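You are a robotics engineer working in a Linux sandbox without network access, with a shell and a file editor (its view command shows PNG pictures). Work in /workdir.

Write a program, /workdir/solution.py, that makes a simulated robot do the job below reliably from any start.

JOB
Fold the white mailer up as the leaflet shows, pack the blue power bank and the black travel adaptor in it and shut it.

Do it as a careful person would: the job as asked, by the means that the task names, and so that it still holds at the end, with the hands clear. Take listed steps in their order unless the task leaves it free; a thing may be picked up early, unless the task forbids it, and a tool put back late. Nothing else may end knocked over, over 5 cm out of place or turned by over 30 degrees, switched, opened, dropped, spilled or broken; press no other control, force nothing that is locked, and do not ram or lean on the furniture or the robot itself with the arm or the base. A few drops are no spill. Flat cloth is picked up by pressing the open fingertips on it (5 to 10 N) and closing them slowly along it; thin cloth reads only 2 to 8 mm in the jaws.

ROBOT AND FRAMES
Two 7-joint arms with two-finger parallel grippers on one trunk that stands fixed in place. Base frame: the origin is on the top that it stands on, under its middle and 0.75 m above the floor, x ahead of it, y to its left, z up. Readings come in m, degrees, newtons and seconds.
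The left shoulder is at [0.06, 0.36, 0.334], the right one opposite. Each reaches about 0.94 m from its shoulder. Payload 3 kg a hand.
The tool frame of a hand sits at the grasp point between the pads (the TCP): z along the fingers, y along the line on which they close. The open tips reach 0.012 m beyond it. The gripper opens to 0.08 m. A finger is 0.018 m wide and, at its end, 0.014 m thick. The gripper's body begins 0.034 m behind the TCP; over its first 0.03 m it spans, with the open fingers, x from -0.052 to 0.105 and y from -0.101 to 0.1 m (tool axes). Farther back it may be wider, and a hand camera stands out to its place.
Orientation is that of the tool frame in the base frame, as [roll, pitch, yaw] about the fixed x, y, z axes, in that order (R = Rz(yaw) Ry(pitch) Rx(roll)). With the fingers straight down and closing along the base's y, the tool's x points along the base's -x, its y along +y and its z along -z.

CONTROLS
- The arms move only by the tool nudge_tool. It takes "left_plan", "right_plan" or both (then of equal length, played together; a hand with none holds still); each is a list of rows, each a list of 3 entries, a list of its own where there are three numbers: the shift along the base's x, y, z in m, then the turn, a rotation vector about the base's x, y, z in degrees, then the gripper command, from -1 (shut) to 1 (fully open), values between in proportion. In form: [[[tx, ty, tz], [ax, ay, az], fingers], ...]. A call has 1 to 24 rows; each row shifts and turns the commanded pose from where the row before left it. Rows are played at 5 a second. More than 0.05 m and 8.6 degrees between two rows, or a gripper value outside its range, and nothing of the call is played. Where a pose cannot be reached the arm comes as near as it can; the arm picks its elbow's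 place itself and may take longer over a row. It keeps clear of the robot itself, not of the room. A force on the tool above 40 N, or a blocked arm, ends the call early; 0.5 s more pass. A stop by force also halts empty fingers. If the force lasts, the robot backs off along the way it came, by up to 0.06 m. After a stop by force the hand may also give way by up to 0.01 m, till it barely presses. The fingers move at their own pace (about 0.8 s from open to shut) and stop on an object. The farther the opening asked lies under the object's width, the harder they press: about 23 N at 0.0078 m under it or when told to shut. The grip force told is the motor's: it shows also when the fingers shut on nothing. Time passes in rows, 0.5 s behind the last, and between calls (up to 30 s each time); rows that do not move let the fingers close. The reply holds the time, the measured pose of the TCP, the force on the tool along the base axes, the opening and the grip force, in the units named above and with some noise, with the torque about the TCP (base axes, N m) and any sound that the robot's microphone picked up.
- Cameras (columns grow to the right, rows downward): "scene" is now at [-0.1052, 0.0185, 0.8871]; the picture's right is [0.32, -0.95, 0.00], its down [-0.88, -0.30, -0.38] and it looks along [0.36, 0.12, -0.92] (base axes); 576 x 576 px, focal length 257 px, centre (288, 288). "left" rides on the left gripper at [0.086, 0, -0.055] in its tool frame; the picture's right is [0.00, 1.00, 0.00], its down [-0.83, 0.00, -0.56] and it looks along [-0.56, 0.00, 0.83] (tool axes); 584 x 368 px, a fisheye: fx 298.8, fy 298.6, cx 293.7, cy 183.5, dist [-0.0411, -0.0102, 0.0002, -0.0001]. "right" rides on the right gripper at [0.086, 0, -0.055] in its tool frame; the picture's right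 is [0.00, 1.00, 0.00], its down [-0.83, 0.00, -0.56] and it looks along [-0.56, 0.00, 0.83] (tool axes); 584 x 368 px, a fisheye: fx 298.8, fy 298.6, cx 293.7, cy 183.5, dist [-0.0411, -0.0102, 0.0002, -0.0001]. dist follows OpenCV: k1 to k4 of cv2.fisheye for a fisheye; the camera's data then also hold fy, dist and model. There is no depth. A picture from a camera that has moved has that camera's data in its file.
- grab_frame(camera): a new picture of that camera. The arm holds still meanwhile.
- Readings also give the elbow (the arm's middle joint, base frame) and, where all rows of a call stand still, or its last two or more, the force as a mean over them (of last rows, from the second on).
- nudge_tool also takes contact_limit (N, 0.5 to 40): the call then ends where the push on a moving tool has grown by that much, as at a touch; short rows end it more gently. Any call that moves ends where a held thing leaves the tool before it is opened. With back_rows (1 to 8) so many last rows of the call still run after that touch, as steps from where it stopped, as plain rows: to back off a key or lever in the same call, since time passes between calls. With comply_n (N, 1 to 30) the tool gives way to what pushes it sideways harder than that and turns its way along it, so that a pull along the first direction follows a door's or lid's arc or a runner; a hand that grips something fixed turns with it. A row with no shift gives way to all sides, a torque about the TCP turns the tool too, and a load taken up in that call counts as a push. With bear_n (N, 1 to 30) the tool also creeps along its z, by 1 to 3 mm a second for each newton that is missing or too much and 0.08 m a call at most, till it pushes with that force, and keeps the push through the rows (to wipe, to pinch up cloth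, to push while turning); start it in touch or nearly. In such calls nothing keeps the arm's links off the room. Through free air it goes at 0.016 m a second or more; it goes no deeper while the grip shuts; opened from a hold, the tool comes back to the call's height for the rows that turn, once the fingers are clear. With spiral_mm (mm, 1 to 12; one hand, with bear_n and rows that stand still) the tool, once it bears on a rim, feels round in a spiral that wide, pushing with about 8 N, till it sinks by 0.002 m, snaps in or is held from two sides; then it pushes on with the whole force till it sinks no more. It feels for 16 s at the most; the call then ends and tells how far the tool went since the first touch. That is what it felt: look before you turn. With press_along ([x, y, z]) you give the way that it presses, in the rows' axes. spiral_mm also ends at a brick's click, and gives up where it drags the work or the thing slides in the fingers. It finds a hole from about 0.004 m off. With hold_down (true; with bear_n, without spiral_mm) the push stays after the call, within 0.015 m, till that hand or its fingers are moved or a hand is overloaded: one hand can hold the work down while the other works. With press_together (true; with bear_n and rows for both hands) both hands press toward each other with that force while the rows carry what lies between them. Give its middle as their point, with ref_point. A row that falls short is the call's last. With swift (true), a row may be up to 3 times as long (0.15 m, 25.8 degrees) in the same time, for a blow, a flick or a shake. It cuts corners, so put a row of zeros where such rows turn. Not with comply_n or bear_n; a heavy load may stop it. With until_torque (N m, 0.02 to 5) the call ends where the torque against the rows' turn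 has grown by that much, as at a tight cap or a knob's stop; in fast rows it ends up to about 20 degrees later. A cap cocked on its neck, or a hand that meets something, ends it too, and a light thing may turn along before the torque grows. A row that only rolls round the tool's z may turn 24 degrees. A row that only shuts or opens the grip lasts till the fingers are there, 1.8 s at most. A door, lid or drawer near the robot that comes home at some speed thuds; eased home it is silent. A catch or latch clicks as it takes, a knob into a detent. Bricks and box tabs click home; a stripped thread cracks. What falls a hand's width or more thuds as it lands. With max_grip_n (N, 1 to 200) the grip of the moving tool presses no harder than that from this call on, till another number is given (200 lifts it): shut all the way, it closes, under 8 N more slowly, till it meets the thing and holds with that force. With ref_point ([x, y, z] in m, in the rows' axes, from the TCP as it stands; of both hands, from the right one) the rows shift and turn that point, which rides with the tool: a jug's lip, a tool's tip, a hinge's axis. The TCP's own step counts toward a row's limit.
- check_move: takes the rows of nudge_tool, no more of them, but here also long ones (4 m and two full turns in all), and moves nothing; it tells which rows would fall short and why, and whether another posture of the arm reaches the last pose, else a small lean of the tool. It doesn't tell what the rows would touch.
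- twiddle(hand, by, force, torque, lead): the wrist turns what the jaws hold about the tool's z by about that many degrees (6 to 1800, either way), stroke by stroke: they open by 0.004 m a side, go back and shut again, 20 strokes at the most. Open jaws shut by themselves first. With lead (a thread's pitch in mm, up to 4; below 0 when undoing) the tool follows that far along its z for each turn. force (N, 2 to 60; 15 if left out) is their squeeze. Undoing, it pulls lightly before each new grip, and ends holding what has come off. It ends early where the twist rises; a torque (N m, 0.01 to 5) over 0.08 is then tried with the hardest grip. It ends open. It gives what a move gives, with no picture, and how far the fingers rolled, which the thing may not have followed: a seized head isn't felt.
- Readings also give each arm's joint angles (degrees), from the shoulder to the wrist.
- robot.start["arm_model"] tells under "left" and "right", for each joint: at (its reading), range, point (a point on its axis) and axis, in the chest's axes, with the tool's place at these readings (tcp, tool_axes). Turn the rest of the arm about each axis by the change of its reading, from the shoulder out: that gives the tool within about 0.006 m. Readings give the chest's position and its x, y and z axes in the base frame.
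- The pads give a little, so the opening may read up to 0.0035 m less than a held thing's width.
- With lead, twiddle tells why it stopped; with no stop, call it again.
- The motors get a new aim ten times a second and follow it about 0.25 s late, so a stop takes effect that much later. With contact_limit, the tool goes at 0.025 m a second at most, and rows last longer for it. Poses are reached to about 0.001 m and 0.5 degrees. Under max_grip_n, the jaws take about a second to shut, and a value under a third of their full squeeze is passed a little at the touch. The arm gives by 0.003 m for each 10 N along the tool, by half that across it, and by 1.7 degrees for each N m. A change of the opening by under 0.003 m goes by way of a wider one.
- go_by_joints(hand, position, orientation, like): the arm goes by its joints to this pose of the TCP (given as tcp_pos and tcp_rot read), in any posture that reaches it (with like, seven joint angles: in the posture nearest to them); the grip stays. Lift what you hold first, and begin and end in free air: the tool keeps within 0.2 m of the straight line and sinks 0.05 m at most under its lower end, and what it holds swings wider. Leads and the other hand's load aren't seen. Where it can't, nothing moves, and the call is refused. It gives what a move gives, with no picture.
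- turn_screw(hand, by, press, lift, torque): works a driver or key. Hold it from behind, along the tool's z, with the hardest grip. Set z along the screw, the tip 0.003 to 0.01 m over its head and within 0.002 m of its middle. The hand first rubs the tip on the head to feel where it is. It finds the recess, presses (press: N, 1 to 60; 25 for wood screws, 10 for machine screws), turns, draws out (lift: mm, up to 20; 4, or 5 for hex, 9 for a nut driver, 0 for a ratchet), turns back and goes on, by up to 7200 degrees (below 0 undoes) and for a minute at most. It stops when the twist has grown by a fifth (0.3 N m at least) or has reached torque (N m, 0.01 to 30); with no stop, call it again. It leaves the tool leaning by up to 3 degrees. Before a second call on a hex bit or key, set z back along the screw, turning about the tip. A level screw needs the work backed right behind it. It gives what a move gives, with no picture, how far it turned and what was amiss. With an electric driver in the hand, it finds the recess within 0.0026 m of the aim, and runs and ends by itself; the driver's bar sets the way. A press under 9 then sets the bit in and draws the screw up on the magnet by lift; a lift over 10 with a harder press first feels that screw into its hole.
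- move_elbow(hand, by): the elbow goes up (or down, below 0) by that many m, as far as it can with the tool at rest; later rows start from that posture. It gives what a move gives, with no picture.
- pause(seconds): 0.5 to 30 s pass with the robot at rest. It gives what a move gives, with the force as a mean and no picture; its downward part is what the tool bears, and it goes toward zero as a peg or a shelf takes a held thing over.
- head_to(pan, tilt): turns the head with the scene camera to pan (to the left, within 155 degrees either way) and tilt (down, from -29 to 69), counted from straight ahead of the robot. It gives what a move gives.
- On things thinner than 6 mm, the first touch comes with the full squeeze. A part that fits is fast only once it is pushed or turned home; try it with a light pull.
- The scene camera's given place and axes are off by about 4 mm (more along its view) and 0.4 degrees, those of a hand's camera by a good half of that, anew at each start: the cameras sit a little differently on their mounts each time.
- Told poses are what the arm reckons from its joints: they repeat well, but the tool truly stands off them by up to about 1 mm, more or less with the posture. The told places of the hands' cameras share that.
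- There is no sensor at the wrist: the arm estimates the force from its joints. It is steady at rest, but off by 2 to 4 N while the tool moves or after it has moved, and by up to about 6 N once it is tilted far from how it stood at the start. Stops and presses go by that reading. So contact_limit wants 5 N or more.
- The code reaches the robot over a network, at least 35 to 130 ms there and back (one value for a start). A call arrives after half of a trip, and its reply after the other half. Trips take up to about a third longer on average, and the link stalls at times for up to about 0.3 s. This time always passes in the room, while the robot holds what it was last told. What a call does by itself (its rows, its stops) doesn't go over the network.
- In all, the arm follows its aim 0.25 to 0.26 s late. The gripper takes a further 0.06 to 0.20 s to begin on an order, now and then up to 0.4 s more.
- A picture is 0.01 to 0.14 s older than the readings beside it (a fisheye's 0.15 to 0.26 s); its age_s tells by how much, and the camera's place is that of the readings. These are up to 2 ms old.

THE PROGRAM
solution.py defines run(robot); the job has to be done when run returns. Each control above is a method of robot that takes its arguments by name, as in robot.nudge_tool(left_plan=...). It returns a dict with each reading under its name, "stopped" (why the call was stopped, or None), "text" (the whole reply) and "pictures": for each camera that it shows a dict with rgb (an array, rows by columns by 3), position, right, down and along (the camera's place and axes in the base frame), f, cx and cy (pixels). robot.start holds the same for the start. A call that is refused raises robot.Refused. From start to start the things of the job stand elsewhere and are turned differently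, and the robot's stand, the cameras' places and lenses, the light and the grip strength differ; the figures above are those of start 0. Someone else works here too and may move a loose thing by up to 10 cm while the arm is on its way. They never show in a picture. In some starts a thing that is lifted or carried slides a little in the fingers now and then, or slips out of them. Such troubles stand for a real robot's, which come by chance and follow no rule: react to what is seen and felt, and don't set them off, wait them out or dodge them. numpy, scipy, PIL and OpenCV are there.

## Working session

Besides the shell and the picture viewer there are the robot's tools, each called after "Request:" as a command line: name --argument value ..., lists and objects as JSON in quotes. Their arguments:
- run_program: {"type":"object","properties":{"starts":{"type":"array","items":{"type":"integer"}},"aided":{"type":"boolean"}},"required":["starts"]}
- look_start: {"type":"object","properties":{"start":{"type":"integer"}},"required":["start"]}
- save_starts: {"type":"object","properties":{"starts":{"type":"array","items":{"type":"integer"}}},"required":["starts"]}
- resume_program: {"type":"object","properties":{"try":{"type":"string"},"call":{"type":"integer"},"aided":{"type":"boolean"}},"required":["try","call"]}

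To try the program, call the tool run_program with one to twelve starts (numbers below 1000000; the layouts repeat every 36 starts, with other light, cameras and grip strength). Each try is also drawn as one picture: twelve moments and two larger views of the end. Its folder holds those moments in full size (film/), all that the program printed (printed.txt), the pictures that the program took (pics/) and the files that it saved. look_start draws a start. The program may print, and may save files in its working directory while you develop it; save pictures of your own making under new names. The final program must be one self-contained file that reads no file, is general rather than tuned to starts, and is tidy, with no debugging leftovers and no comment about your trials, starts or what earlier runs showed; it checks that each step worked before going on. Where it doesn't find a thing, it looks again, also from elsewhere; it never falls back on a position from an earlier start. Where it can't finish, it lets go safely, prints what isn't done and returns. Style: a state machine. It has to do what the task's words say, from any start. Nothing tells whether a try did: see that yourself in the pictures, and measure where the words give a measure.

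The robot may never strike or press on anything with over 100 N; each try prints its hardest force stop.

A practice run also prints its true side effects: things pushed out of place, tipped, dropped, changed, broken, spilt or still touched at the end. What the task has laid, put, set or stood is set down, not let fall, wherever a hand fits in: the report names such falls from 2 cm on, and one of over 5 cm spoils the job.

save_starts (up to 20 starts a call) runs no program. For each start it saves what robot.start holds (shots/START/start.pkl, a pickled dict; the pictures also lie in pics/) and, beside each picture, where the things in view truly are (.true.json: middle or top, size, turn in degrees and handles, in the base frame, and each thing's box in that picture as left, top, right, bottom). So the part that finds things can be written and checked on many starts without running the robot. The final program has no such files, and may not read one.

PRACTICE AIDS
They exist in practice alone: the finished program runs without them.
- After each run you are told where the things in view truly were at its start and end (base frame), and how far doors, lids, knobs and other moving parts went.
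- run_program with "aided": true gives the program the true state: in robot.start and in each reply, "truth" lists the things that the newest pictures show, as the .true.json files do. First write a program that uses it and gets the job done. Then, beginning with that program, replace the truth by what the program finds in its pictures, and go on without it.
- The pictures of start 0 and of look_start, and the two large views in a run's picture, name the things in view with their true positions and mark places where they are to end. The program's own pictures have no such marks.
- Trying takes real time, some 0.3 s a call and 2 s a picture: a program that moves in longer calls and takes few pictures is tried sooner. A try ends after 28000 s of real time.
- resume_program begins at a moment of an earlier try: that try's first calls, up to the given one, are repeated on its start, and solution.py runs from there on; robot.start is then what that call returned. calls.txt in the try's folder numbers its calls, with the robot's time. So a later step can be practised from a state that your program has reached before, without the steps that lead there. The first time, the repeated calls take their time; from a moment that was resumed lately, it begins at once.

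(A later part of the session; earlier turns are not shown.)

```bash
cd /workdir; cat dev/src/c_blank.py dev/src/e_eyes.py
```

```text
# ---------------------------------------------------------------------------- the blank and the room

# The mailer's frame: X along the front wall, Y from the middle of the bottom toward the lid.
CARD = 0.003
HALF_OUTLINE = np.array([
    (0.012, -0.134), (0.090, -0.134), (0.090, -0.132), (0.121, -0.130), (0.146, -0.116), (0.146, -0.0628),
    (0.166, -0.0628), (0.166, -0.0588), (0.243, -0.056), (0.243, 0.056), (0.166, 0.0588), (0.166, 0.0628),
    (0.146, 0.0628), (0.146, 0.116), (0.121, 0.130), (0.090, 0.132), (0.082, 0.137), (0.093, 0.138), (0.105, 0.144),
    (0.121, 0.157), (0.133, 0.170), (0.145, 0.187), (0.145, 0.224), (0.082, 0.246), (0.082, 0.253), (0.0765, 0.253),
    (0.0765, 0.298), (0.071, 0.312), (0.057, 0.318)])
OUTLINE = np.vstack([HALF_OUTLINE, HALF_OUTLINE[::-1] * (-1, 1)])
MIDDLE = vec(0, 0.061)
LID_HINGE = vec(0.063, 0.074)  # Y and height, once the walls stand.


class Place(namedtuple("Place", "x y yaw")):
    """Where a thing lies on the table."""

    def at(self, X=0.0, Y=0.0, z=0.0):
        return vec(self.x, self.y, z) + X * heading(self.yaw) + Y * heading(self.yaw + 90)

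    def spread(self, points):
        return turned(points, self.yaw) + (self.x, self.y)

    def moved(self, shift):
        return Place(self.x + shift[0], self.y + shift[1], self.yaw)

    def apart(self, other):
        return math.hypot(self.x - other.x, self.y - other.y)


Item = namedtuple("Item", "name width length height ways")  # ways: from how many sides it can be gripped
BANK = Item("blue power bank", 0.054, 0.1, 0.022, 2)
ADAPTOR = Item("black travel adaptor", 0.05, 0.056, 0.026, 4)
ITEMS = (BANK, ADAPTOR)
Shape = namedtuple("Shape", "place angles")


def footprint(item, place):
    return place.spread(np.array([(-1, -1), (1, -1), (1, 1), (-1, 1)]) * (item.width / 2, item.length / 2))


class Room:
    """A map of the table: its bounds and what else lies on it."""

    CELL = 0.01
    CORNER = vec(-0.6, -1.2)
    SHAPE = (150, 240)

    def __init__(self, table, clutter):
        self.table = table
        self.clutter = clutter
        self.amid_clutter = cv2.erode(clutter.astype(np.uint8), np.ones((7, 7), np.uint8))
        self.update([])

    @classmethod
    def cells(cls):
        return np.stack(np.indices(cls.SHAPE), -1) * cls.CELL + cls.CORNER

    def update(self, outlines):
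        taken = self.clutter.astype(np.uint8)
        for outline in outlines:
            cv2.fillPoly(taken, [np.round((outline - self.CORNER) / self.CELL)[:, ::-1].astype(np.int32)], 1)
        self.free = self.CELL * (cv2.distanceTransform(1 - taken, cv2.DIST_L2, 5).clip(0, 100)
                                 - cv2.distanceTransform(taken, cv2.DIST_L2, 5))

    def walls(self):
        """The lowest and the highest x and y that the arms may take up: a wall may stand at the table's far edges."""
        x0, x1, y0, y1 = self.table
        return vec(-1, min(y0, -0.55)), vec(max(x1, 0.72) - 0.005, y1)

    def index(self, points):
        index = np.clip(np.round((points[..., :2] - self.CORNER) / self.CELL), 0, np.array(self.SHAPE) - 1).astype(int)
        return index[..., 0], index[..., 1]

    def distance(self, points):
        """From points to the nearest thing on the table."""
        return self.free[self.index(points)]

    def littered(self, point):
        return self.amid_clutter[self.index(point)]

    def inside(self, points):
        """From points to the table's edge; below 0 beyond it."""
        x0, x1, y0, y1 = self.table
        x, y = points[..., 0], points[..., 1]
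        return np.minimum(np.minimum(x - x0, x1 - x), np.minimum(y - y0, y1 - y))


# ---------------------------------------------------------------------------- planning how the flat blank slides

GYRATION = 0.15
PUSH_LENGTHS = vec(0.008, 0.016, 0.026, 0.04, 0.06, 0.08, 0.105, 0.13, 0.16, 0.19, 0.22, 0.25)
RIM = OUTLINE[[3, 4, 8, 9, 21, 22, 27, 28]]
RIM = np.vstack([RIM, RIM * (-1, 1), [(0, -0.134), (0, 0.318), (0.243, 0), (-0.243, 0)]]) - MIDDLE
Pushes = namedtuple("Pushes", "way turn shift tip")


def edge_pushes():
    """For seats of a fingertip round the blank and lengths of a push: how the blank and the tip move."""
    seats = []
    for a, b, count in (((0.035, -0.134), (0.095, -0.134), 3), ((0.146, -0.101), (0.146, -0.095), 1),
                        ((0.185, -0.058), (0.22, -0.057), 2), ((0.243, -0.035), (0.243, 0.035), 3),
                        ((0.22, 0.057), (0.185, 0.058), 2), ((0.146, 0.095), (0.146, 0.101), 1),
                        ((0.145, 0.205), (0.145, 0.21), 1), ((0.125, 0.231), (0.115, 0.2345), 1),
                        ((0.0765, 0.285), (0.0765, 0.29), 1), ((0.04, 0.318), (0.0, 0.318), 2)):
        inward = heading(bearing(np.subtract(b, a)) + 90)[:2]
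        seats += [(point - 0.012 * inward, inward, (-14, 0, 14)) for point in np.linspace(a, b, count)]
    for point, way, spread in (((0.158, -0.075), 135, 50), ((0.158, 0.075), -135, 50), ((0.127, 0.143), -174, 50),
                               ((0.089, 0.256), -145, 40)):
        seats.append((vec(*point), heading(way)[:2], np.linspace(-spread, spread, 5)))
    seats += [(point * (-1, 1), way * (-1, 1), slants) for point, way, slants in seats if point[0] > 1e-6]
    seat, way, force = np.array([(point - MIDDLE, way, turned(way, slant))
                                 for point, way, slants in seats for slant in slants]).transpose(1, 0, 2)
    spin = (seat[:, 0] * force[:, 1] - seat[:, 1] * force[:, 0]) / GYRATION ** 2
    spin[np.abs(spin) < 1e-3] = 1e-3
    speed = np.linalg.norm(force + spin[:, None] * turned(seat, 90), axis=1)
    turn = np.degrees((spin / speed)[:, None] * PUSH_LENGTHS)
    pole = (turned(force, 90) / spin[:, None])[:, None]
    shift = pole - turned(pole, turn)
    tip = np.concatenate([(seat - 0.03 * way)[:, None], seat[:, None], shift + turned(seat[:, None], turn)], 1)
    return Pushes(way, turn, shift, tip)


PUSHES = edge_pushes()


def within_reach(hand, points, room):
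    """Where an upright hand can work on the table."""
    radius = np.linalg.norm(points - FOOT[hand][:2], axis=-1)
    x, outward = points[..., 0], points[..., 1] * SIDE[hand]
    return ((radius > 0.32) & (radius < 0.72) & (x > np.where(outward > 0.15, 0.2, 0.15)) & (outward > -0.16)
            & (outward < 0.62) & (room.distance(points) > 0.035))


def plan_slide(place, goal, room):
    """The first move of a cheap series of pushes on the edge, which turn, and drags, which shift.

    Gives (None, shift, None) for a drag and (hand, path of the fingertip, bearing of its way in) for a push.
    """
    def middle(p):
        return np.r_[p.spread(MIDDLE), p.yaw]

    def risk(states):
        rim = states[:, None, :2] + turned(RIM[None], states[:, 2:])
        hit = np.maximum(0.02 - room.distance(rim).min(1), 0)
        overhang = np.maximum(-room.inside(rim).min(1) - 0.08, 0)
        return (hit / 0.015) ** 2 + (overhang / 0.04) ** 2

    start, end = middle(place), middle(goal)
    askew, way = abs(wrap(start[2] - end[2])), end[:2] - start[:2]
    if askew < 2 or askew < min(45, 250 * np.linalg.norm(way)) and risk(np.linspace(start, end, 4)[1:]).max() < 0.5:
        return None, way, None
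    spots = np.array([(x, y) for x in np.arange(0.11, 0.26, 0.035) for y in np.arange(-0.16, 0.17, 0.08)] + [end[:2]])
    states, cost, first = start[None], np.zeros(1), None
    best_cost, best_move = math.inf, None
    for _ in range(8):
        tips = states[:, None, None, :2] + turned(PUSHES.tip[None], states[:, 2][:, None, None])
        left, right = (np.logical_and.accumulate(within_reach(hand, tips, room), 2)[:, :, 2:] for hand in HANDS)
        i, j, k = np.nonzero(left | right)
        pushed = np.c_[states[i, :2] + turned(PUSHES.shift[j, k], states[i, 2]), states[i, 2] + PUSHES.turn[j, k]]
        risks = np.zeros(left.shape)
        risks[i, j, k] = risk(pushed)
        push_cost = cost[i] + 1 + np.maximum.accumulate(risks, 2)[i, j, k] + 0.6 * (PUSH_LENGTHS[k] / 0.25) ** 2
        use_right = right[i, j, k] & (~left[i, j, k] | (tips[i, j, 1, 1] + tips[i, j, k + 2, 1] > 0))
        m, n = np.indices((len(states), len(spots))).reshape(2, -1)
        dragged = np.c_[spots[n], states[m, 2]]
        way = np.linalg.norm((dragged - states[m])[:, :2], axis=1)
        drag_cost = (cost[m] + 0.7 + way / 0.1 + np.maximum(risk(dragged), risk((dragged + states[m]) / 2))
                     + 10 * (way < 0.02))
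        first = np.vstack([np.c_[j, k, use_right], np.c_[n, n * 0 - 1, n * 0]]) if first is None else first[np.r_[i, m]]
        states, cost = np.vstack([pushed, dragged]), np.r_[push_cost, drag_cost]
        askew = np.abs(wrap(states[:, 2] - end[2]))
        remainder = np.linalg.norm((states - end)[:, :2], axis=1) / 0.1
        total = cost + remainder + np.where(askew < 3.4, askew / 3.4, 50 + askew / 3)
        if total.min() < best_cost:
            best_cost, best_move = total.min(), first[total.argmin()]
        order = np.argsort(cost + 0.7 * remainder + askew / 17)[:3000]
        distinct = np.unique(np.round(states[order] / (0.03, 0.04, 11.5)).astype(int), axis=0, return_index=True)[1]
        keep = order[np.sort(distinct)[:30]]
        states, cost, first = states[keep], cost[keep], first[keep]
        if cost.min() + 1 > best_cost:
            break
    j, k, hand = best_move
    if k < 0:
        return None, spots[j] - start[:2], None
    return HANDS[hand], start[:2] + turned(PUSHES.tip[j, :k + 3], place.yaw), bearing(PUSHES.way[j]) + place.yaw


# ---------------------------------------------------------------------------- looking

CAMERAS = ("scene",) + HANDS
FOLDED_OUTLINE = np.array([(-0.095, -0.065), (0.095, -0.065), (0.095, 0.19), (-0.095, 0.19)])
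# Places and turns of the left hand, mirrored for the right, from which the cameras take in the whole table.
LOOKOUTS = ((0.42, 0.36, 0.3, 0), (0.42, 0.45, 0.33, 110), (0.36, 0.2, 0.33, -90), (0.42, 0.2, 0.33, -150),
            (0.4, 0.4, 0.38, 60), (0.36, 0.55, 0.3, 30))
MAILER_LOOKOUTS = ((0.31, 0.15, 0.29, -90), (0.38, 0.2, 0.34, -120), (0.3, 0.16, 0.36, -60))


def lookout(hand, x, y, z, yaw):
    return above(hand, Pose(vec(x, y * SIDE[hand], 0), attitude(yaw * SIDE[hand])), z)


class Eyes:
    """Takes the pictures and remembers where the things are."""

    def __init__(self, rig):
        self.rig = rig
        self.mounts = {camera: np.zeros(6) for camera in CAMERAS}
        self.woods = {camera: np.zeros(3) for camera in CAMERAS}
        self.room = None
        self.shape = None
        self.places = {}
        self.doubted = []
        self.views = []
        self.looked = None
        self.fast = []

    def view(self, camera, picture):
        arms = {hand: (self.rig.joints(hand), self.rig.pose(hand), self.rig.gap(hand)) for hand in HANDS}
        return View(camera, picture, arms, self.mounts[camera], self.woods[camera])

    def shoot(self, *cameras):
        self.rig.dwell(0.5)
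        return [self.view(camera, self.rig.call("grab_frame", camera=camera)["pictures"][camera]) for camera in cameras]

    def look_from(self, x, y, z, yaw, middle=0.0, cameras=CAMERAS):
        self.rig.opening.update(left=OPEN, right=OPEN)
        self.rig.move({hand: self.rig.aim[hand] for hand in HANDS})
        self.rig.spread({hand: lookout(hand, x, y + middle * SIDE[hand], z, yaw) for hand in HANDS})
        return self.shoot(*cameras)

    def survey(self):
        """Maps the table and finds the three things."""
        rig = self.rig
        views = [self.view(camera, picture) for camera, picture in rig.robot.start["pictures"].items()
                 if rig.reading is rig.robot.start]
        rig.call("head_to", pan=0, tilt=69)
        views += self.look_from(*LOOKOUTS[1]) + self.look_from(*LOOKOUTS[2])
        self.read_room(views)
        rig.walls = self.room.walls()

    def read_room(self, views):
        for camera in CAMERAS:
            self.woods[camera][:] = wood_colour([view for view in views if view.camera == camera])
        colours, seen = top_view(views)
        table = find_table(colours, seen)
        self.room = Room(table, np.zeros(Room.SHAPE, bool))
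        if not self.read_blank(views[-3:]):
            self.blank()
        self.read_mounts(views)
        feet = np.vstack([FOOT_BALLS, POST[:1]])
        robot = (np.linalg.norm(Room.cells()[..., None, :] - feet[:, :2], axis=-1) < feet[:, 3] + 0.02).any(-1)
        for _ in range(2):
            self.room.clutter[:] = False
            self.room.update([self.shape.place.spread(OUTLINE)] + [footprint(*pair) for pair in self.places.items()])
            self.room = Room(table, find_clutter(colours, seen, self.room, robot | (self.room.free < 0.03)))
            for item in ITEMS:
                self.read_item(item, views)

    def room_for(self, mover, only_tall=False):
        """The map with all that is in the way of an item or, for None, of the mailer."""
        outlines = [footprint(item, place) for item, place in self.places.items() if item != mover]
        if mover and self.shape.angles["front"] > 45:
            outlines.append(self.shape.place.spread(FOLDED_OUTLINE))
        elif mover and not only_tall:
            outlines.append(self.shape.place.spread(OUTLINE))
        self.room.update(outlines)
        return self.room

    # ------------------------------------------------------------------------ the items

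    def forget(self, item):
        self.places.pop(item, None)

    def doubt(self, item, place):
        """Searches pass over a place that has led to nothing, till one of them finds no other."""
        self.forget(item)
        self.doubted.append(place)

    def read_item(self, item, views, known=None):
        """Notes the likeliest place of an item: near a known one, else anywhere within the arms' range."""
        def plausible(place):
            if known:
                return place.apart(known) < 0.15
            return place.x > -0.13 and all(place.apart(spot) > 0.03 for spot in self.doubted)

        place = next(filter(plausible, find_item(item, views, self.room)), None)
        if place:
            self.places[item] = place

    def item(self, item):
        """Where an item lies; it is searched for if that is not known."""
        for where in LOOKOUTS:
            if item not in self.places:
                self.read_item(item, self.look_from(*where))
        if item not in self.places:
            self.doubted.clear()
            raise Trouble("the %s is not to be seen" % item.name)
        return self.places[item]

    def item_near(self, item, place, hand):
        """Where a hand's camera sees an item, turned as little as may be against the place given."""
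        self.forget(item)
        self.read_item(item, self.shoot(hand), place)
        if item not in self.places:
            self.doubt(item, place)
            raise Trouble("the %s is not where it was" % item.name)
        seen = self.places[item]
        return seen._replace(yaw=place.yaw + wrap(item.ways * (seen.yaw - place.yaw)) / item.ways)

    def packed(self):
        """The items that the last look shows inside the mailer, with their X in it."""
        return {item: X for item, X in find_packed(self.views, self.shape.place).items() if item not in self.places}

    # ------------------------------------------------------------------------ the mailer

    def expect(self, place):
        self.shape = self.shape._replace(place=place)

    def read_blank(self, views):
        place, share = find_blank(views, self.room)
        if share > 0.6:
            self.shape = Shape(place, FLAT)
        return share > 0.6

    def blank(self):
        """The flat blank's place, wherever it lies; items that show elsewhere than they lay are noted, too."""
        self.rig.rest(*HANDS)
        views = self.shoot("scene")
        if not self.read_blank(views) and not any(self.read_blank(self.look_from(*where)) for where in LOOKOUTS[2:]):
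            raise Trouble("the mailer is not to be seen")
        for item, known in self.places.items():
            self.read_item(item, views, known)
            if self.places[item].apart(known) < 0.02:
                self.places[item] = known
        return self.shape.place

    def read_mounts(self, views):
        refine(views, as_state(self.shape), (6, 4, 3, 2, 2), cameras=CAMERAS)

    def calibrate(self):
        """Finds how the cameras sit on their mounts, from pictures of the flat blank from all sides."""
        views = self.look_from(*MAILER_LOOKOUTS[0])
        for hand in HANDS:
            self.rig.rest(OTHER[hand])
            for where in ((0.25, 0.03, 0.27, -180), (0.2, 0.03, 0.27, -10)):
                self.rig.travel(hand, lookout(hand, *where))
                views += self.shoot(hand)
        self.read_mounts(views)

    def read_shape(self, views, sought):
        state, share = find_shape(views, as_state(self.shape), [name for name in sought if name not in self.fast])
        if share > 0.6:
            self.shape = as_shape(state)
        return share > 0.6

    def look(self):
        """The mailer's place and the angles of its creases."""
        if self.looked is not self.rig.reading:
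            middle = float(np.clip(self.shape.place.y, -0.1, 0.1))
            for where in MAILER_LOOKOUTS:
                self.views = self.look_from(*where, middle)
                if self.read_shape(self.views, NAMES[1:]):
                    break
            else:
                raise Trouble("the mailer is not to be made out")
            self.looked = self.rig.reading
        return self.shape

    def look_at_lid(self):
        """The lid's slope, with one more picture from low behind the mailer, where a gap shows best."""
        box = self.look().place
        self.rig.rest("right")
        pose = tip_over(box.at(-0.02, 0.1), 0.11, attitude(box.yaw - 90, 38, box.yaw + 90))
        self.rig.hover("left", pose, OPEN)
        self.rig.must({"left": pose})
        slope = find_lid(self.shoot("left")[0], box)
        self.rig.leave("left")
        return slope

    def glance(self, hand):
        """The mailer's shape while the other hand holds its front and back walls up and this one works on its side."""
        self.shape = self.shape._replace(angles={**self.shape.angles, "front": 87, "back": 87})
        if not self.read_shape(self.shoot("scene", hand), of(hand, SIDE_PARTS)):
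            raise Trouble("the mailer is not to be made out")
        return self.shape

    def confirm(self, hand):
        if not self.still_there(self.shoot(hand)):
            raise Trouble("the mailer lies elsewhere now")

    def still_there(self, views):
        return still_there(views, as_state(self.shape))
```

```bash
cd /workdir; cat dev/src/f_items.py dev/src/g_slide.py dev/src/i_job.py
```

```text
# ---------------------------------------------------------------------------- handling the two items

Grasp = namedtuple("Grasp", "hand R")
ASIDE = 0.42  # An item that far to the side is clear of the folding.


def in_the_way(item, place):
    return (footprint(item, place)[:, 1] * np.sign(place.y)).min() < (0.345 if place.y > 0 else 0.315)


class Handler:
    """Picks the items up and sets them down."""

    def __init__(self, rig, eyes):
        self.rig, self.eyes = rig, eyes

    def grasps(self, item, place, leans=(0,), skews=(0,)):
        """The grasps on two flat sides that the arms reach with ease, the most upright first."""
        options = []
        for hand in HANDS:
            radius = np.linalg.norm(place.at() - FOOT[hand])
            for turn in range(90, 450, 360 // item.ways):
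                for skew in skews:
                    for lean in leans:
                        yaw = place.yaw + turn + skew
                        if radius < 0.75:
                            options.append((lean + 1.5 * abs(skew) + 25 * (radius > 0.45) - turn % 180 / 90,
                                            Grasp(hand, attitude(yaw, lean, yaw))))
        for _, grasp in sorted(options, key=lambda option: option[0]):
            if self.rig.can_work(grasp.hand, tip_over(place.at(), 0.004, grasp.R)):
                yield grasp

    def parking(self, item, grasp):
        """The pose that sets an item down at the side of the table, where an upright hand gets it again; or None."""
        rig, room, hand = self.rig, self.eyes.room_for(item), grasp.hand
        start = polar(hand, tip_over(self.eyes.places[item].at(), 0.03, grasp.R))

        def wrist_is_free(pose):
            wrist = balls(hand, posture(hand, pose))[WRIST_BALLS]
            return ((room.distance(wrist) > wrist[:, 3]) | (wrist[:, 2] - wrist[:, 3] > 0.28)).all()

        def way_is_free(pose):
            return all(rig.ease(hand, from_polar(hand, values)) > -0.3 for values in np.linspace(start, polar(hand, pose), 5)[1:-1])

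        spots = Room.cells()[::2, ::2].reshape(-1, 2)
        radius = np.linalg.norm(spots - FOOT[hand][:2], axis=1)
        margin = np.minimum(room.distance(spots) - 0.02, room.inside(spots))
        cost = np.abs(radius - 0.38) + 4 * np.maximum(0.09 - margin, 0)
        usable = np.flatnonzero((margin > 0.06) & (radius > 0.345) & (radius < 0.6) & (spots[:, 0] > 0.1)
                                & (spots[:, 1] * SIDE[hand] > ASIDE))
        lean = math.degrees(math.acos(min(1, -grasp.R[2, 2])))
        cramped = None
        for spot in spots[usable[np.argsort(cost[usable])[:20]]]:
            for yaw in (bearing(spot - FOOT[hand][:2]), 90 * SIDE[hand], 0, -40 * SIDE[hand]):
                pose = tip_over(spot, 0.004, attitude(yaw, lean, yaw))
                if rig.ease(hand, pose) > 0.3 and rig.can_work(hand, tip_over(spot, 0.004, attitude(yaw))) and way_is_free(pose):
                    if wrist_is_free(pose):
                        return pose
                    cramped = cramped or pose
        return cramped

    def draw_out(self, item, place):
        """Drags an item that no grasp reaches away from the nearer arm's foot, by a fingertip on its top."""
        rig = self.rig
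        nearer = min(HANDS, key=lambda name: np.linalg.norm(place.at() - FOOT[name]))
        outward = bearing(place.at() - FOOT[nearer])
        way = 0.07 * heading(outward * 0.4)
        for hand, lean, share in itertools.product((nearer, OTHER[nearer]), (25, 35, 45, 58), (1, 0.7, 0.4, 0)):
            start = tip_over(place.at(), item.height, attitude(share * outward, lean, share * outward))
            if rig.can_work(hand, start, shifted(start, way)):
                rig.rest(OTHER[hand])
                rig.hover(hand, start, 0)
                rig.descend({hand: start}, 0.004)
                rig.by(hand, -0.0065 * UP, step=0.0015)
                rig.by(hand, way, step=0.005)
                rig.leave(hand)
                self.eyes.item_near(item, place.moved(way), hand)
                return
        self.eyes.doubt(item, place)
        raise Trouble("the %s is out of reach" % item.name)

    def holds(self, grasp):
        return 0.043 < self.rig.gap(grasp.hand) < 0.067

    def check_grip(self, item, grasp):
        if not self.holds(grasp):
            self.eyes.forget(item)
            raise Trouble("the %s slipped out of the fingers" % item.name)

    def pick(self, item, place, grasp, height):
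        """Grips an item with the fingertips at a height and lifts it a little; gives the pose of the grip."""
        rig, hand = self.rig, grasp.hand
        over = tip_over(place.at(), item.height + 0.06, grasp.R)
        rig.rest(OTHER[hand])
        rig.hover(hand, over, OPEN)
        rig.descend({hand: over}, 0)
        seen = self.eyes.item_near(item, place, hand)
        if seen.apart(place) > 0.02 or abs(seen.yaw - place.yaw) > 12:
            raise Trouble("the %s lies elsewhere now" % item.name)
        R = about(UP, seen.yaw - place.yaw) @ grasp.R
        rig.must({hand: tip_over(seen.at(), item.height + 0.01, R)}, step=0.025)
        if rig.feel(hand, tip_over(seen.at(), height, R), step=0.004, limit=8):
            raise Trouble("a finger came down on the %s" % item.name)
        rig.grip(hand, 0, max_grip_n=200)
        if not (self.holds(grasp) and rig.by(hand, 0.02 * UP, step=0.01) and self.holds(grasp)):
            self.set_down(grasp, tip_over(seen.at(), height, R))
            raise Trouble("the fingers did not get the %s" % item.name)
        return tip_over(seen.at(), height, R)

    def carry(self, item, grasp, goal, low):
        """Takes an item round the arm's foot, low and over the table, so that a slip does no harm."""
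        rig, room, hand = self.rig, self.eyes.room_for(item, only_tall=True), grasp.hand
        way = np.linspace(polar(hand, rig.aim[hand]), polar(hand, goal), 21)
        for values in way[1:-1]:
            while values[1] > 0.245 and room.inside(FOOT[hand] + values[1] * heading(values[0])) < 0.045:
                values[1] -= 0.005
            values[5] = max(values[5], 170 * (0.31 - values[1]))
        near_things = room.distance(np.array([from_polar(hand, values).p for values in way])) < 0.11
        way[:, 2] = low + TIP + np.where(np.convolve(near_things, np.ones(3), "same") > 0, 0.09, 0.02)
        rig.must({hand: [from_polar(hand, values) for values in way]}, step=0.025)
        self.check_grip(item, grasp)

    def set_down(self, grasp, pose):
        rig, hand = self.rig, grasp.hand
        rig.move({hand: shifted(pose, 0.015 * UP)}, step=0.015)
        rig.feel(hand, shifted(pose, -0.002 * UP), step=0.003, limit=7)
        rig.grip(hand, OPEN)
        rig.leave(hand, over=0.04)

    def take(self, item, place, grasp, height, onward):
        """Picks an item up and goes on with it; if that fails, what the fingers still hold is put back."""
        origin = self.pick(item, place, grasp, height)
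        try:
            onward()
        except Trouble:
            if self.holds(grasp):
                self.carry(item, grasp, origin, height)
                self.set_down(grasp, origin)
            raise

    def put_aside(self, item):
        place = self.eyes.item(item)
        for grasp in self.grasps(item, place, (0, 14, 28, 40), (0, -15, 15)):
            goal = self.parking(item, grasp)
            if goal:
                self.take(item, place, grasp, 0.004, lambda: self.carry(item, grasp, goal, 0.004))
                self.set_down(grasp, goal)
                self.eyes.item_near(item, Place(*goal.p[:2], bearing(goal.R[:, 1])), grasp.hand)
                return
        self.draw_out(item, place)

    def pack(self, item, box, X):
        """Lowers an item into the mailer till the hand's body meets the rim, a finger's width over the bottom."""
        rig, place, height = self.rig, self.eyes.item(item), 0.012
        grasp = next(self.grasps(item, place), None)
        if grasp is None:
            self.put_aside(item)
            return
        hand, R = grasp.hand, attitude(box.yaw + 90)
        beside, over = (tip_over(point, 0.09 + height, R) for point in (box.at(-SIDE[hand] * 0.16, 0.01), box.at(X, 0.004)))

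        def put_in():
            self.carry(item, grasp, beside, height)
            rig.must({hand: [beside, over]}, step=0.025)
            self.check_grip(item, grasp)
            if rig.feel(hand, tip_over(box.at(X, 0.004), 0.038, R), step=0.008, limit=8) and rig.pose(hand).p[2] > 0.075:
                rig.must({hand: [over, beside]}, step=0.02)
                raise Trouble("the %s met the rim" % item.name)

        self.take(item, place, grasp, height, put_in)
        rig.feel(hand, tip_over(box.at(X, 0.004), 0.028, R))
        rig.grip(hand, rig.gap(hand) + 0.008)
        rig.dwell(1)
        rig.leave(hand, over=0.06)
        self.eyes.forget(item)


# ---------------------------------------------------------------------------- sliding the flat blank

DRAG_SPOTS = np.array([(X, Y) for X in np.arange(-0.2, 0.21, 0.025) for Y in np.arange(-0.105, 0.29, 0.025)
                       if cv2.pointPolygonTest(OUTLINE.astype(np.float32), (X, Y), True) > 0.02])


class Slider:
    """Shifts and turns the blank on the table with a shut hand."""

    def __init__(self, rig, eyes):
        self.rig, self.eyes = rig, eyes

    def come_down(self, hand, pose):
        rig = self.rig
        rig.rest(OTHER[hand])
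        rig.hover(hand, pose, 0)
        rig.descend({hand: pose}, 0.004)

    def push(self, hand, path, way_in):
        rig = self.rig
        ends = (path[0], path[len(path) // 2], path[-1])
        turn = wrap(bearing(path[-1] - path[-2]) - bearing(path[2] - path[1])) if len(path) > 3 else 0

        def poses(yaw, points):
            return [tip_over(point, 0.0008, attitude(yaw + turn * share))
                    for point, share in zip(points, np.linspace(0, 1, len(points)))]

        def comfort(yaw):
            return min(rig.ease(hand, pose) for pose in poses(yaw, ends)) - abs(wrap(yaw)) / 1000

        way = poses(max((way_in + quarter for quarter in (0, 90, 180, 270)), key=comfort), path)
        self.come_down(hand, way[0])
        rig.move({hand: way[0]}, step=0.002)
        rig.move({hand: way}, step=0.009)
        away = path[-2] - path[-1]
        rig.by(hand, np.r_[0.004 * away / np.linalg.norm(away), 0.003])
        rig.leave(hand)

    def drag_pose(self, spots, shift):
        """The first of the spots that a hand, on a corner of its fingertip, can take along the shift."""
        best = (-math.inf, None, None)
        for rank, spot in enumerate(spots):
            for hand in sorted(HANDS, key=lambda name: -(spot[1] + shift[1] / 2) * SIDE[name]):
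                outward = bearing(spot + shift / 2 - FOOT[hand])
                for toward in (outward / 2, 0, outward):
                    pose = tip_over(spot, CARD, attitude(toward + 30 * SIDE[hand], 22, toward))
                    ease = min(self.rig.ease(hand, place) for place in (pose, shifted(pose, shift), above(hand, pose, HOVER)))
                    best = max(best, (min(ease, 0.5) - 0.01 * rank, hand, pose), key=lambda option: option[0])
                    if ease >= 0.5:
                        return hand, pose
        if best[0] < 0:
            raise Trouble("no hand reaches the mailer")
        return best[1:]

    def drag(self, place, shift):
        """Drags from a spot in line with the blank's middle, so that it turns little."""
        rig, room = self.rig, self.eyes.room
        shift = vec(shift[0], shift[1], 0)
        shift *= min(1.03, 0.24 / np.linalg.norm(shift))
        spots = place.spread(DRAG_SPOTS)
        arm = spots - place.spread(MIDDLE)
        aside = np.abs(arm[:, 0] * shift[1] - arm[:, 1] * shift[0]) / np.linalg.norm(shift)
        usable = np.all([(room.inside(points) > 0.02) & (points[:, 0] > 0.125)
                         & (np.linalg.norm(points - FOOT[hand][:2], axis=1) > 0.24)
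                         for points in (spots, spots + shift[:2]) for hand in HANDS], 0)
        order = np.argsort(3 * aside + np.linalg.norm(arm, axis=1) + 10 * ~usable)[:16]
        hand, pose = self.drag_pose([np.r_[spot, 0] for spot in spots[order]], shift)
        self.come_down(hand, pose)
        if rig.move({hand: shifted(pose, -0.003 * UP)}, step=0.0015):
            rig.by(hand, shift, step=0.006)
        rig.leave(hand)
        self.eyes.expect(place.moved(shift))

    def slide(self, place, goal):
        """One push or drag that takes the blank toward its goal."""
        hand, path, way_in = plan_slide(place, goal, self.eyes.room_for(None))
        if hand:
            self.push(hand, path, way_in)
        else:
            self.drag(place, path)


# ---------------------------------------------------------------------------- the job

class Job:
    """A state machine. A state looks first: it works and stays till its goal is seen, and then names the next."""

    # State: what it brings about, and how often it may be entered.
    STATES = {
        "survey": ("finding the things", 3),
        "clear": ("making room", 12),
        "lay_out": ("laying the blank out", 36),
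        "tuck": ("creasing the tuck flap", 8),
        "wings": ("folding the lid's wings", 12),
        "back": ("folding the back wall", 6),
        "front": ("folding the front wall", 14),
        "left_ears": ("turning the left ears in", 9),
        "right_ears": ("turning the right ears in", 9),
        "right_side": ("locking the right side", 12),
        "left_side": ("locking the left side", 9),
        "pack": ("packing the power bank and the adaptor", 18),
        "lid": ("shutting the lid", 12),
    }

    def __init__(self, rig, eyes):
        self.rig, self.eyes = rig, eyes
        self.handler, self.slider, self.folder = Handler(rig, eyes), Slider(rig, eyes), Folder(rig, eyes)
        self.squeezed_twice = []

    def run(self, state="survey"):
        visits = dict.fromkeys(self.STATES, 0)
        while state != "done" and visits[state] < self.STATES[state][1]:
            visits[state] += 1
            try:
                state = getattr(self, state)() or state
            except (Trouble, self.rig.robot.Refused) as trouble:
                print("While %s: %s." % (self.STATES[state][0], trouble))
                self.rig.let_go("right", "left")
        try:
            self.rig.rest(*HANDS)
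        except Trouble as trouble:
            print("While drawing back: %s." % trouble)
        left = list(self.STATES)[list(self.STATES).index(state):] if state != "done" else []
        print("Not done: %s." % ", ".join(self.STATES[name][0] for name in left) if left else "Done.")

    def survey(self):
        self.eyes.survey()
        return "clear"

    def clear(self):
        for item in ITEMS:
            if in_the_way(item, self.eyes.item(item)):
                return self.handler.put_aside(item)
        return "lay_out"

    def lay_out(self):
        place = self.eyes.blank()
        if any(in_the_way(item, self.eyes.item(item)) for item in ITEMS):
            return "clear"
        if abs(place.x - FLAT_PLACE.x) > 0.009 or not near(place, FLAT_PLACE, 0.02, 3.4):
            return self.slider.slide(place, FLAT_PLACE)
        self.eyes.calibrate()
        return "tuck"

    def tuck(self):
        shape = self.eyes.look()
        if shape.angles["tuck"] > 40:
            return "wings"
        if not near(shape.place, FLAT_PLACE, 0.03, 7):
            return "lay_out"
        return self.folder.crease_tuck(shape)

    def wings(self):
        shape = self.eyes.look()
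        hands = [hand for hand in HANDS if shape.angles[hand + " wing"] < 82]
        if not hands:
            return "back"
        if near(shape.place, WING_PLACE, 0.022, 8):
            return self.folder.crease_wings(shape, hands)
        if shape.angles["right wing"] > 75:
            return self.folder.carry(shape, WING_PLACE)
        if abs(wrap(shape.place.yaw - WING_PLACE.yaw)) < 6:
            return self.slider.drag(shape.place, WING_PLACE.at() - shape.place.at())
        return self.slider.slide(shape.place, WING_PLACE)

    def back(self):
        shape = self.eyes.look()
        if shape.angles["back"] > 62:
            return "front"
        return self.folder.crease_back(shape)

    def front(self):
        shape = self.eyes.look()
        if shape.angles["front"] > 70:
            return "left_ears"
        if not near(shape.place, SIDE_PLACE["left"], 0.02, 4):
            return self.folder.carry(shape, SIDE_PLACE["left"])
        return self.folder.crease_front(shape)

    def ears(self, hand, following):
        shape = self.eyes.look()
        walls = [wall for wall in ("front", "back") if shape.angles["%s %s ear" % (hand, wall)] < 76]
        if not walls:
            self.eyes.fast += of(hand, ("front ear", "back ear"))
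            return following
        if not near(shape.place, SIDE_PLACE[hand], 0.02, 4):
            return self.folder.carry(shape, SIDE_PLACE[hand])
        return self.folder.turn_ears(shape, hand, walls)

    def left_ears(self):
        return self.ears("left", "right_ears")

    def right_ears(self):
        return self.ears("right", "right_side")

    def check_lock(self, shape, hand, following):
        """A side that stands is locked if both its tabs were heard, or if it still stands after a second squeeze."""
        if self.rig.clicks < 2 and hand not in self.squeezed_twice:
            self.squeezed_twice.append(hand)
            return self.folder.squeeze_again(shape, hand)
        self.eyes.fast += of(hand, LOCKED)
        return following

    def right_side(self):
        shape = self.eyes.look()
        if shape.angles["right outer"] > 80:
            return self.check_lock(shape, "right", "left_side")
        if not near(shape.place, SIDE_PLACE["right"], 0.02, 4):
            return self.folder.carry(shape, SIDE_PLACE["right"])
        return self.folder.fold_right_side(shape)

    def left_side(self):
        shape = self.eyes.look()
        if shape.angles["left outer"] > 80:
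            return self.check_lock(shape, "left", "pack")
        return self.folder.fold_left_side(shape)

    def pack(self):
        shape = self.eyes.look()
        inside = self.eyes.packed()
        if len(inside) == len(ITEMS):
            return "lid"
        if not near(shape.place, PACK_PLACE, 0.02, 6):
            return self.folder.carry(shape, PACK_PLACE)
        item = next(item for item in ITEMS if item not in inside)
        side = -np.sign(sum(inside.values()) + 1e-6)
        return self.handler.pack(item, shape.place, side * (0.026 if item == BANK else 0.03))

    def lid(self):
        shape = self.eyes.look()
        if shape.angles["back"] + shape.angles["lid"] > 152 and self.eyes.look_at_lid() > 175:
            return "done"
        if shape.angles["back"] + shape.angles["lid"] < 75 and not near(shape.place, PACK_PLACE, 0.025, 10):
            return self.folder.carry(shape, PACK_PLACE)
        return self.folder.work_lid(self.eyes.shape)


def run(robot):
    rig = Rig(robot)
    Job(rig, Eyes(rig)).run()
```

```bash
cd /workdir; cat dev/src/d1_view.py dev/src/d3_find.py
```

```text
# ---------------------------------------------------------------------------- pictures

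FOOT_BALLS = np.array([(FOOT[hand][0] + x, FOOT[hand][1] + y, z, radius) for hand in HANDS for x, y, z, radius in (
    (0, 0, 0.03, 0.085), (-0.06, 0.035, 0.02, 0.065), (-0.06, -0.035, 0.02, 0.065), (-0.115, 0.045, 0.01, 0.05),
    (-0.115, -0.045, 0.01, 0.05), (-0.08, 0, 0.06, 0.06))])


def finger_balls(pose, gap):
    points = np.array([(0, side * (gap / 2 + y), z) for side in (-1, 1)
                       for y, z in ((0.007, 0.005), (0.008, -0.008), (0.016, -0.02), (0.024, -0.03), (0.02, -0.042))])
    return np.c_[points @ pose.R.T + pose.p, np.full(len(points), 0.013)]


class View:
    """A picture with its camera, and a mask of the pixels that show the robot."""

    def __init__(self, camera, picture, arms, mount, wood):
        """arms gives the joints, pose and gap of each hand.

        All views of a camera share mount, the shift and turn that correct its told place, and wood, the table's colour.
        """
        self.camera, self.picture, self.mount, self.wood = camera, picture, mount, wood
        self.rgb = cv2.GaussianBlur(np.asarray(picture["rgb"], np.float32), (0, 0), 0.7) + 6
        logs = np.log(self.rgb)
        self.blueness = logs[..., 2] - logs[..., 0]
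        self.greenness = logs[..., 1] - (logs[..., 0] + logs[..., 2]) / 2
        self.brightness = np.log(self.rgb.mean(2))
        self.whiteness = self.blueness + 0.5 * logs[..., 2]
        self.size = self.blueness.shape[::-1]
        self.clear = self.clear_of_robot(arms)

    def frame(self, change=0.0):
        """The camera's place, and its axes as rows."""
        axes = np.array([self.picture[name] for name in ("right", "down", "along")])
        mount = self.mount + change
        return vec(*self.picture["position"]) + mount[:3] @ axes, about(mount[3:], 1).T @ axes

    def lens(self, angle):
        """The distance from the picture's centre, in focal lengths, of a ray at that angle to the axis."""
        if "dist" not in self.picture:
            return np.tan(np.minimum(angle, 1.4))
        angle = np.minimum(angle, 1.5)
        return angle * (1 + angle ** 2 * np.polyval(self.picture["dist"][::-1], angle ** 2))

    def project(self, points, change=0.0):
        position, axes = self.frame(change)
        x, y, z = np.moveaxis((points - position) @ axes.T, -1, 0)
        radius = np.hypot(x, y) + 1e-9
        scale, c = self.lens(np.arctan2(radius, z)) / radius, self.picture
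        return np.stack([c["f"] * x * scale + c["cx"], c.get("fy", c["f"]) * y * scale + c["cy"]], -1) - 0.5

    def rays(self, pixels):
        c = self.picture
        x, y = (pixels[..., 0] + 0.5 - c["cx"]) / c["f"], (pixels[..., 1] + 0.5 - c["cy"]) / c.get("fy", c["f"])
        radius, angles = np.hypot(x, y) + 1e-9, np.linspace(0, 1.4, 400)
        angle = np.interp(radius, self.lens(angles), angles)
        return np.stack([np.sin(angle) * x / radius, np.sin(angle) * y / radius, np.cos(angle)], -1) @ self.frame()[1]

    def on_plane(self, pixels, height):
        position, rays = self.frame()[0], self.rays(pixels)
        return position + rays * ((height - position[2]) / np.minimum(rays[..., 2:], -0.05))

    def clear_of_robot(self, arms):
        parts = [POST[POST[:, 2] < (0.7 if self.camera == "scene" else 1)], FOOT_BALLS]
        for hand, (joints, pose, gap) in arms.items():
            body = balls(hand, joints) + (0, 0, 0, 0.006)
            parts += [body[:6 * BALLS_EACH] if hand == self.camera else body, finger_balls(pose, gap)]
        parts = np.vstack(parts)
        pixels = np.moveaxis(np.indices((self.size[1] // 4, self.size[0] // 4))[::-1], 0, -1) * 4 + 1.5
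        offsets = parts[:, :3] - self.frame()[0]
        limits = np.sqrt(np.maximum((offsets ** 2).sum(1) - parts[:, 3] ** 2, 1e-6))
        clear = (self.rays(pixels) @ offsets.T < limits).all(-1)
        if self.camera != "scene":
            x, y = np.moveaxis(pixels - vec(*self.size) / 2, -1, 0)
            clear &= (np.hypot(x, y) < 280) & (y < np.interp(np.abs(x), (80, 110), (0.46, 0.37)) * self.size[1])
        clear = cv2.resize(clear.astype(np.uint8), self.size, interpolation=cv2.INTER_NEAREST)
        return cv2.erode(clear, np.ones((5, 5), np.uint8), borderValue=0).astype(np.float32)

    @staticmethod
    def sample(image, pixels):
        flat = pixels.reshape(-1, 2).astype(np.float32)
        rows = np.concatenate([flat, np.zeros((1024 - len(flat) % 1024, 2), np.float32)]).reshape(-1, 1024, 2)
        return cv2.remap(image, rows, None, cv2.INTER_LINEAR).ravel()[:len(flat)].reshape(pixels.shape[:-1])

    def colours(self, pixels):
        return np.stack([self.sample(image, pixels) for image in (self.blueness, self.greenness, self.brightness)], -1)

    def shows(self, pixels):
        return self.sample(self.clear, pixels) > 0.5


# ---------------------------------------------------------------------------- finding things on the table

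TABLE_SIZE = vec(0.84, 1.55)
COMPASS = turned(vec(1, 0), np.arange(0, 360, 15))


def disc(radius):
    return cv2.getStructuringElement(cv2.MORPH_ELLIPSE, (2 * radius + 1, 2 * radius + 1))


def grown(mask, radius):
    return cv2.dilate(mask.astype(np.uint8), disc(radius)) > 0


def wood_colour(views):
    """Blueness, greenness and brightness of the table top, as these pictures show it."""
    points = np.array([(x, y, 0) for x in np.arange(-0.08, 0.33, 0.01) for y in np.arange(-0.33, 0.55, 0.01)])
    colours = []
    for view in views:
        pixels = view.project(points)
        colours.append(view.colours(pixels[view.shows(pixels)]))
    colours = np.vstack(colours)
    return np.median(colours[np.abs(colours[:, 0] - np.percentile(colours[:, 0], 30)) < 0.1], 0)


def top_view(views):
    """The colours on the map's cells, against that of the wood, and which cells are seen."""
    cells = np.dstack([Room.cells(), np.zeros(Room.SHAPE)])
    colours, weights = 0, 0
    for view in views:
        pixels, offsets = view.project(cells), view.frame()[0] - cells
        distance = np.linalg.norm(offsets, axis=-1)
        weight = view.shows(pixels) * (offsets[..., 2] > 0.35 * distance) * offsets[..., 2] / distance ** 3
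        colours, weights = colours + weight[..., None] * (view.colours(pixels) - view.wood), weights + weight
    return (colours / np.maximum(weights, 1e-9)[..., None]).astype(np.float32), weights > 0


def find_table(colours, seen):
    """The bounds of the rectangle that has wood just inside its border and none just outside."""
    woodiness = np.exp(-(np.minimum(colours / (0.25, 0.07, 0.35), (9, 9, 0)) ** 2).sum(-1)).astype(np.float32)
    woodiness = np.pad((woodiness - 0.5) * seen, 40)
    rows, columns = np.round(TABLE_SIZE / Room.CELL).astype(int)
    border = np.pad(np.pad(np.zeros((rows - 6, columns - 6)), 3, constant_values=1), 3, constant_values=-1)
    scores = cv2.matchTemplate(woodiness.astype(np.float32), border.astype(np.float32), cv2.TM_CCORR)
    index = np.moveaxis(np.indices(scores.shape), 0, -1)
    corners = Room.CORNER + (index + 3 - 40 - 0.5) * Room.CELL
    scores[~((corners < (0, -0.38)) & (corners + TABLE_SIZE > (0.2, 0.38))).all(-1)] = -np.inf
    x, y = corners[np.unravel_index(scores.argmax(), scores.shape)]
    return x, x + TABLE_SIZE[0], y, y + TABLE_SIZE[1]


def find_clutter(colours, seen, room, known):
    """The cells with other things on them: those of a strong colour, and the less clear ones next to these."""
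    on_table = (room.inside(Room.cells()) > 0.012) & ~known
    blue, green, bright = np.moveaxis(colours, -1, 0)
    strong = on_table & seen & ((np.abs(blue + 0.25 * np.maximum(bright, 0)) > 0.27) | (np.abs(green) > 0.1) | (bright < -0.8))
    strong = cv2.morphologyEx((strong | on_table & ~seen & grown(strong, 4)).astype(np.uint8), cv2.MORPH_OPEN, disc(4))
    weak = on_table & grown(strong, 7) & (~seen | (np.abs(blue) > 0.14) | (np.abs(green) > 0.05) | (bright < -0.28))
    return cv2.morphologyEx(weak.astype(np.uint8), cv2.MORPH_CLOSE, disc(4)) > 0


def find_blank(views, room):
    """The flat blank's place and the share of its edges that are seen there."""
    colours, seen = top_view(views)
    seen &= (room.inside(Room.cells()) > -0.06) & ~room.clutter
    card = np.clip(np.minimum((colours[..., 0] - 0.17) / 0.1, (colours[..., 2] + 0.35) / 0.1), -1, 1) * seen
    guesses = []
    for yaw in range(0, 360, 4):
        inside = np.zeros((71, 71), np.uint8)
        corners = turned(OUTLINE - MIDDLE, yaw) / Room.CELL + 35
        cv2.fillPoly(inside, [np.round(16 * corners[:, ::-1]).astype(np.int32)], 1, shift=4)
        scores = cv2.filter2D(card, -1, 3 * inside.astype(np.float32) - 2 * grown(inside, 2), borderType=cv2.BORDER_CONSTANT)
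        middle = Room.cells()[np.unravel_index(scores.argmax(), scores.shape)]
        guesses.append((scores.max(), *(middle - turned(MIDDLE, yaw)), yaw))
    fits = []
    for _, *place in sorted(guesses)[-4:]:
        state = refine(views, as_state(Shape(place, FLAT)), (9, 7, 5, 3, 2, 2))
        found, due = support(views, state[None], np.flatnonzero(RIMS.cut))
        fits.append((found[0] / (due[0] + 10), Place(state[0], state[1], wrap(state[2]))))
    return max(fits)[::-1]


def item_masks(view, item):
    """The pixels that have an item's colour, for a few guesses at how it is lit."""
    blue, green, bright = view.blueness - view.wood[0], view.greenness - view.wood[1], view.brightness - view.wood[2]
    if item == BANK:
        return [(blue > limit) & (green < 0.15) for limit in (0.7, 0.95)]
    grey = (blue < 0.85) & (green < 0.05)
    dark = [grey & (blue > 0.3 + 0.35 * limit) & (bright < limit) for limit in (-0.35, -0.6, -0.85, -1.1)]
    glossy = dark[2] | grey & (blue > 0.18)
    return dark + [glossy & grown(dark[2], 30)]


def blobs(view, mask):
    """The outlines of a mask's patches."""
    mask = cv2.morphologyEx((mask & (view.clear > 0)).astype(np.uint8), cv2.MORPH_OPEN, disc(1))
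    outlines = cv2.findContours(cv2.morphologyEx(mask, cv2.MORPH_CLOSE, disc(2)), cv2.RETR_EXTERNAL, cv2.CHAIN_APPROX_NONE)[0]
    return [outline[:, 0].astype(np.float32) for outline in outlines if len(outline) > 25]


def fit_item(view, item, outline):
    """The place of an item that gives this outline, by how many m the two differ, and how many m a pixel spans."""
    top, eye = view.on_plane(outline, item.height), view.frame()[0]
    distance = np.linalg.norm(top.mean(0) - eye)
    pixel = distance / view.picture["f"] * math.sqrt(distance / eye[2])
    reach = (top[:, :2] @ COMPASS.T).max(0) + 1.5 * pixel
    yaws = np.arange(0, 180, 0.5)
    corners = turned(footprint(item, Place(0, 0, 0))[None], yaws[:, None])
    middle = np.tile(top.mean(0)[:2], (len(yaws), 1))
    for _ in range(6):
        upper = middle[:, None] + corners
        both = np.concatenate([upper, upper + (eye[:2] - upper) * item.height / eye[2]], 1)
        errors = reach - (both @ COMPASS.T).max(1)
        middle += 2 * errors @ COMPASS / len(COMPASS)
    misfit = np.sqrt(errors.var(1) + 0.3 * errors.mean(1) ** 2)
    return Place(*middle[misfit.argmin()], yaws[misfit.argmin()]), misfit.min(), pixel


def find_item(item, views, room):
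    """The places on the table where an item may lie, the likeliest first."""
    fits = []
    for view in views:
        inner = cv2.erode(view.clear, disc(2))
        for outline in (outline for mask in item_masks(view, item) for outline in blobs(view, mask)):
            top = view.on_plane(outline, item.height)
            area = cv2.contourArea(cv2.convexHull(top[:, :2].astype(np.float32))) / (item.width * item.length)
            cut_off = (view.sample(inner, outline) < 0.5).mean()
            if 0.55 < area < 2.2 and cut_off < 0.3 and room.inside(top.mean(0)) > -0.01 and not room.littered(top.mean(0)):
                place, misfit, pixel = fit_item(view, item, outline)
                if misfit < 0.0032 + 0.4 * pixel:
                    fits.append((misfit + pixel + 0.01 * cut_off, place))
    return [place for _, place in sorted(fits)]
```

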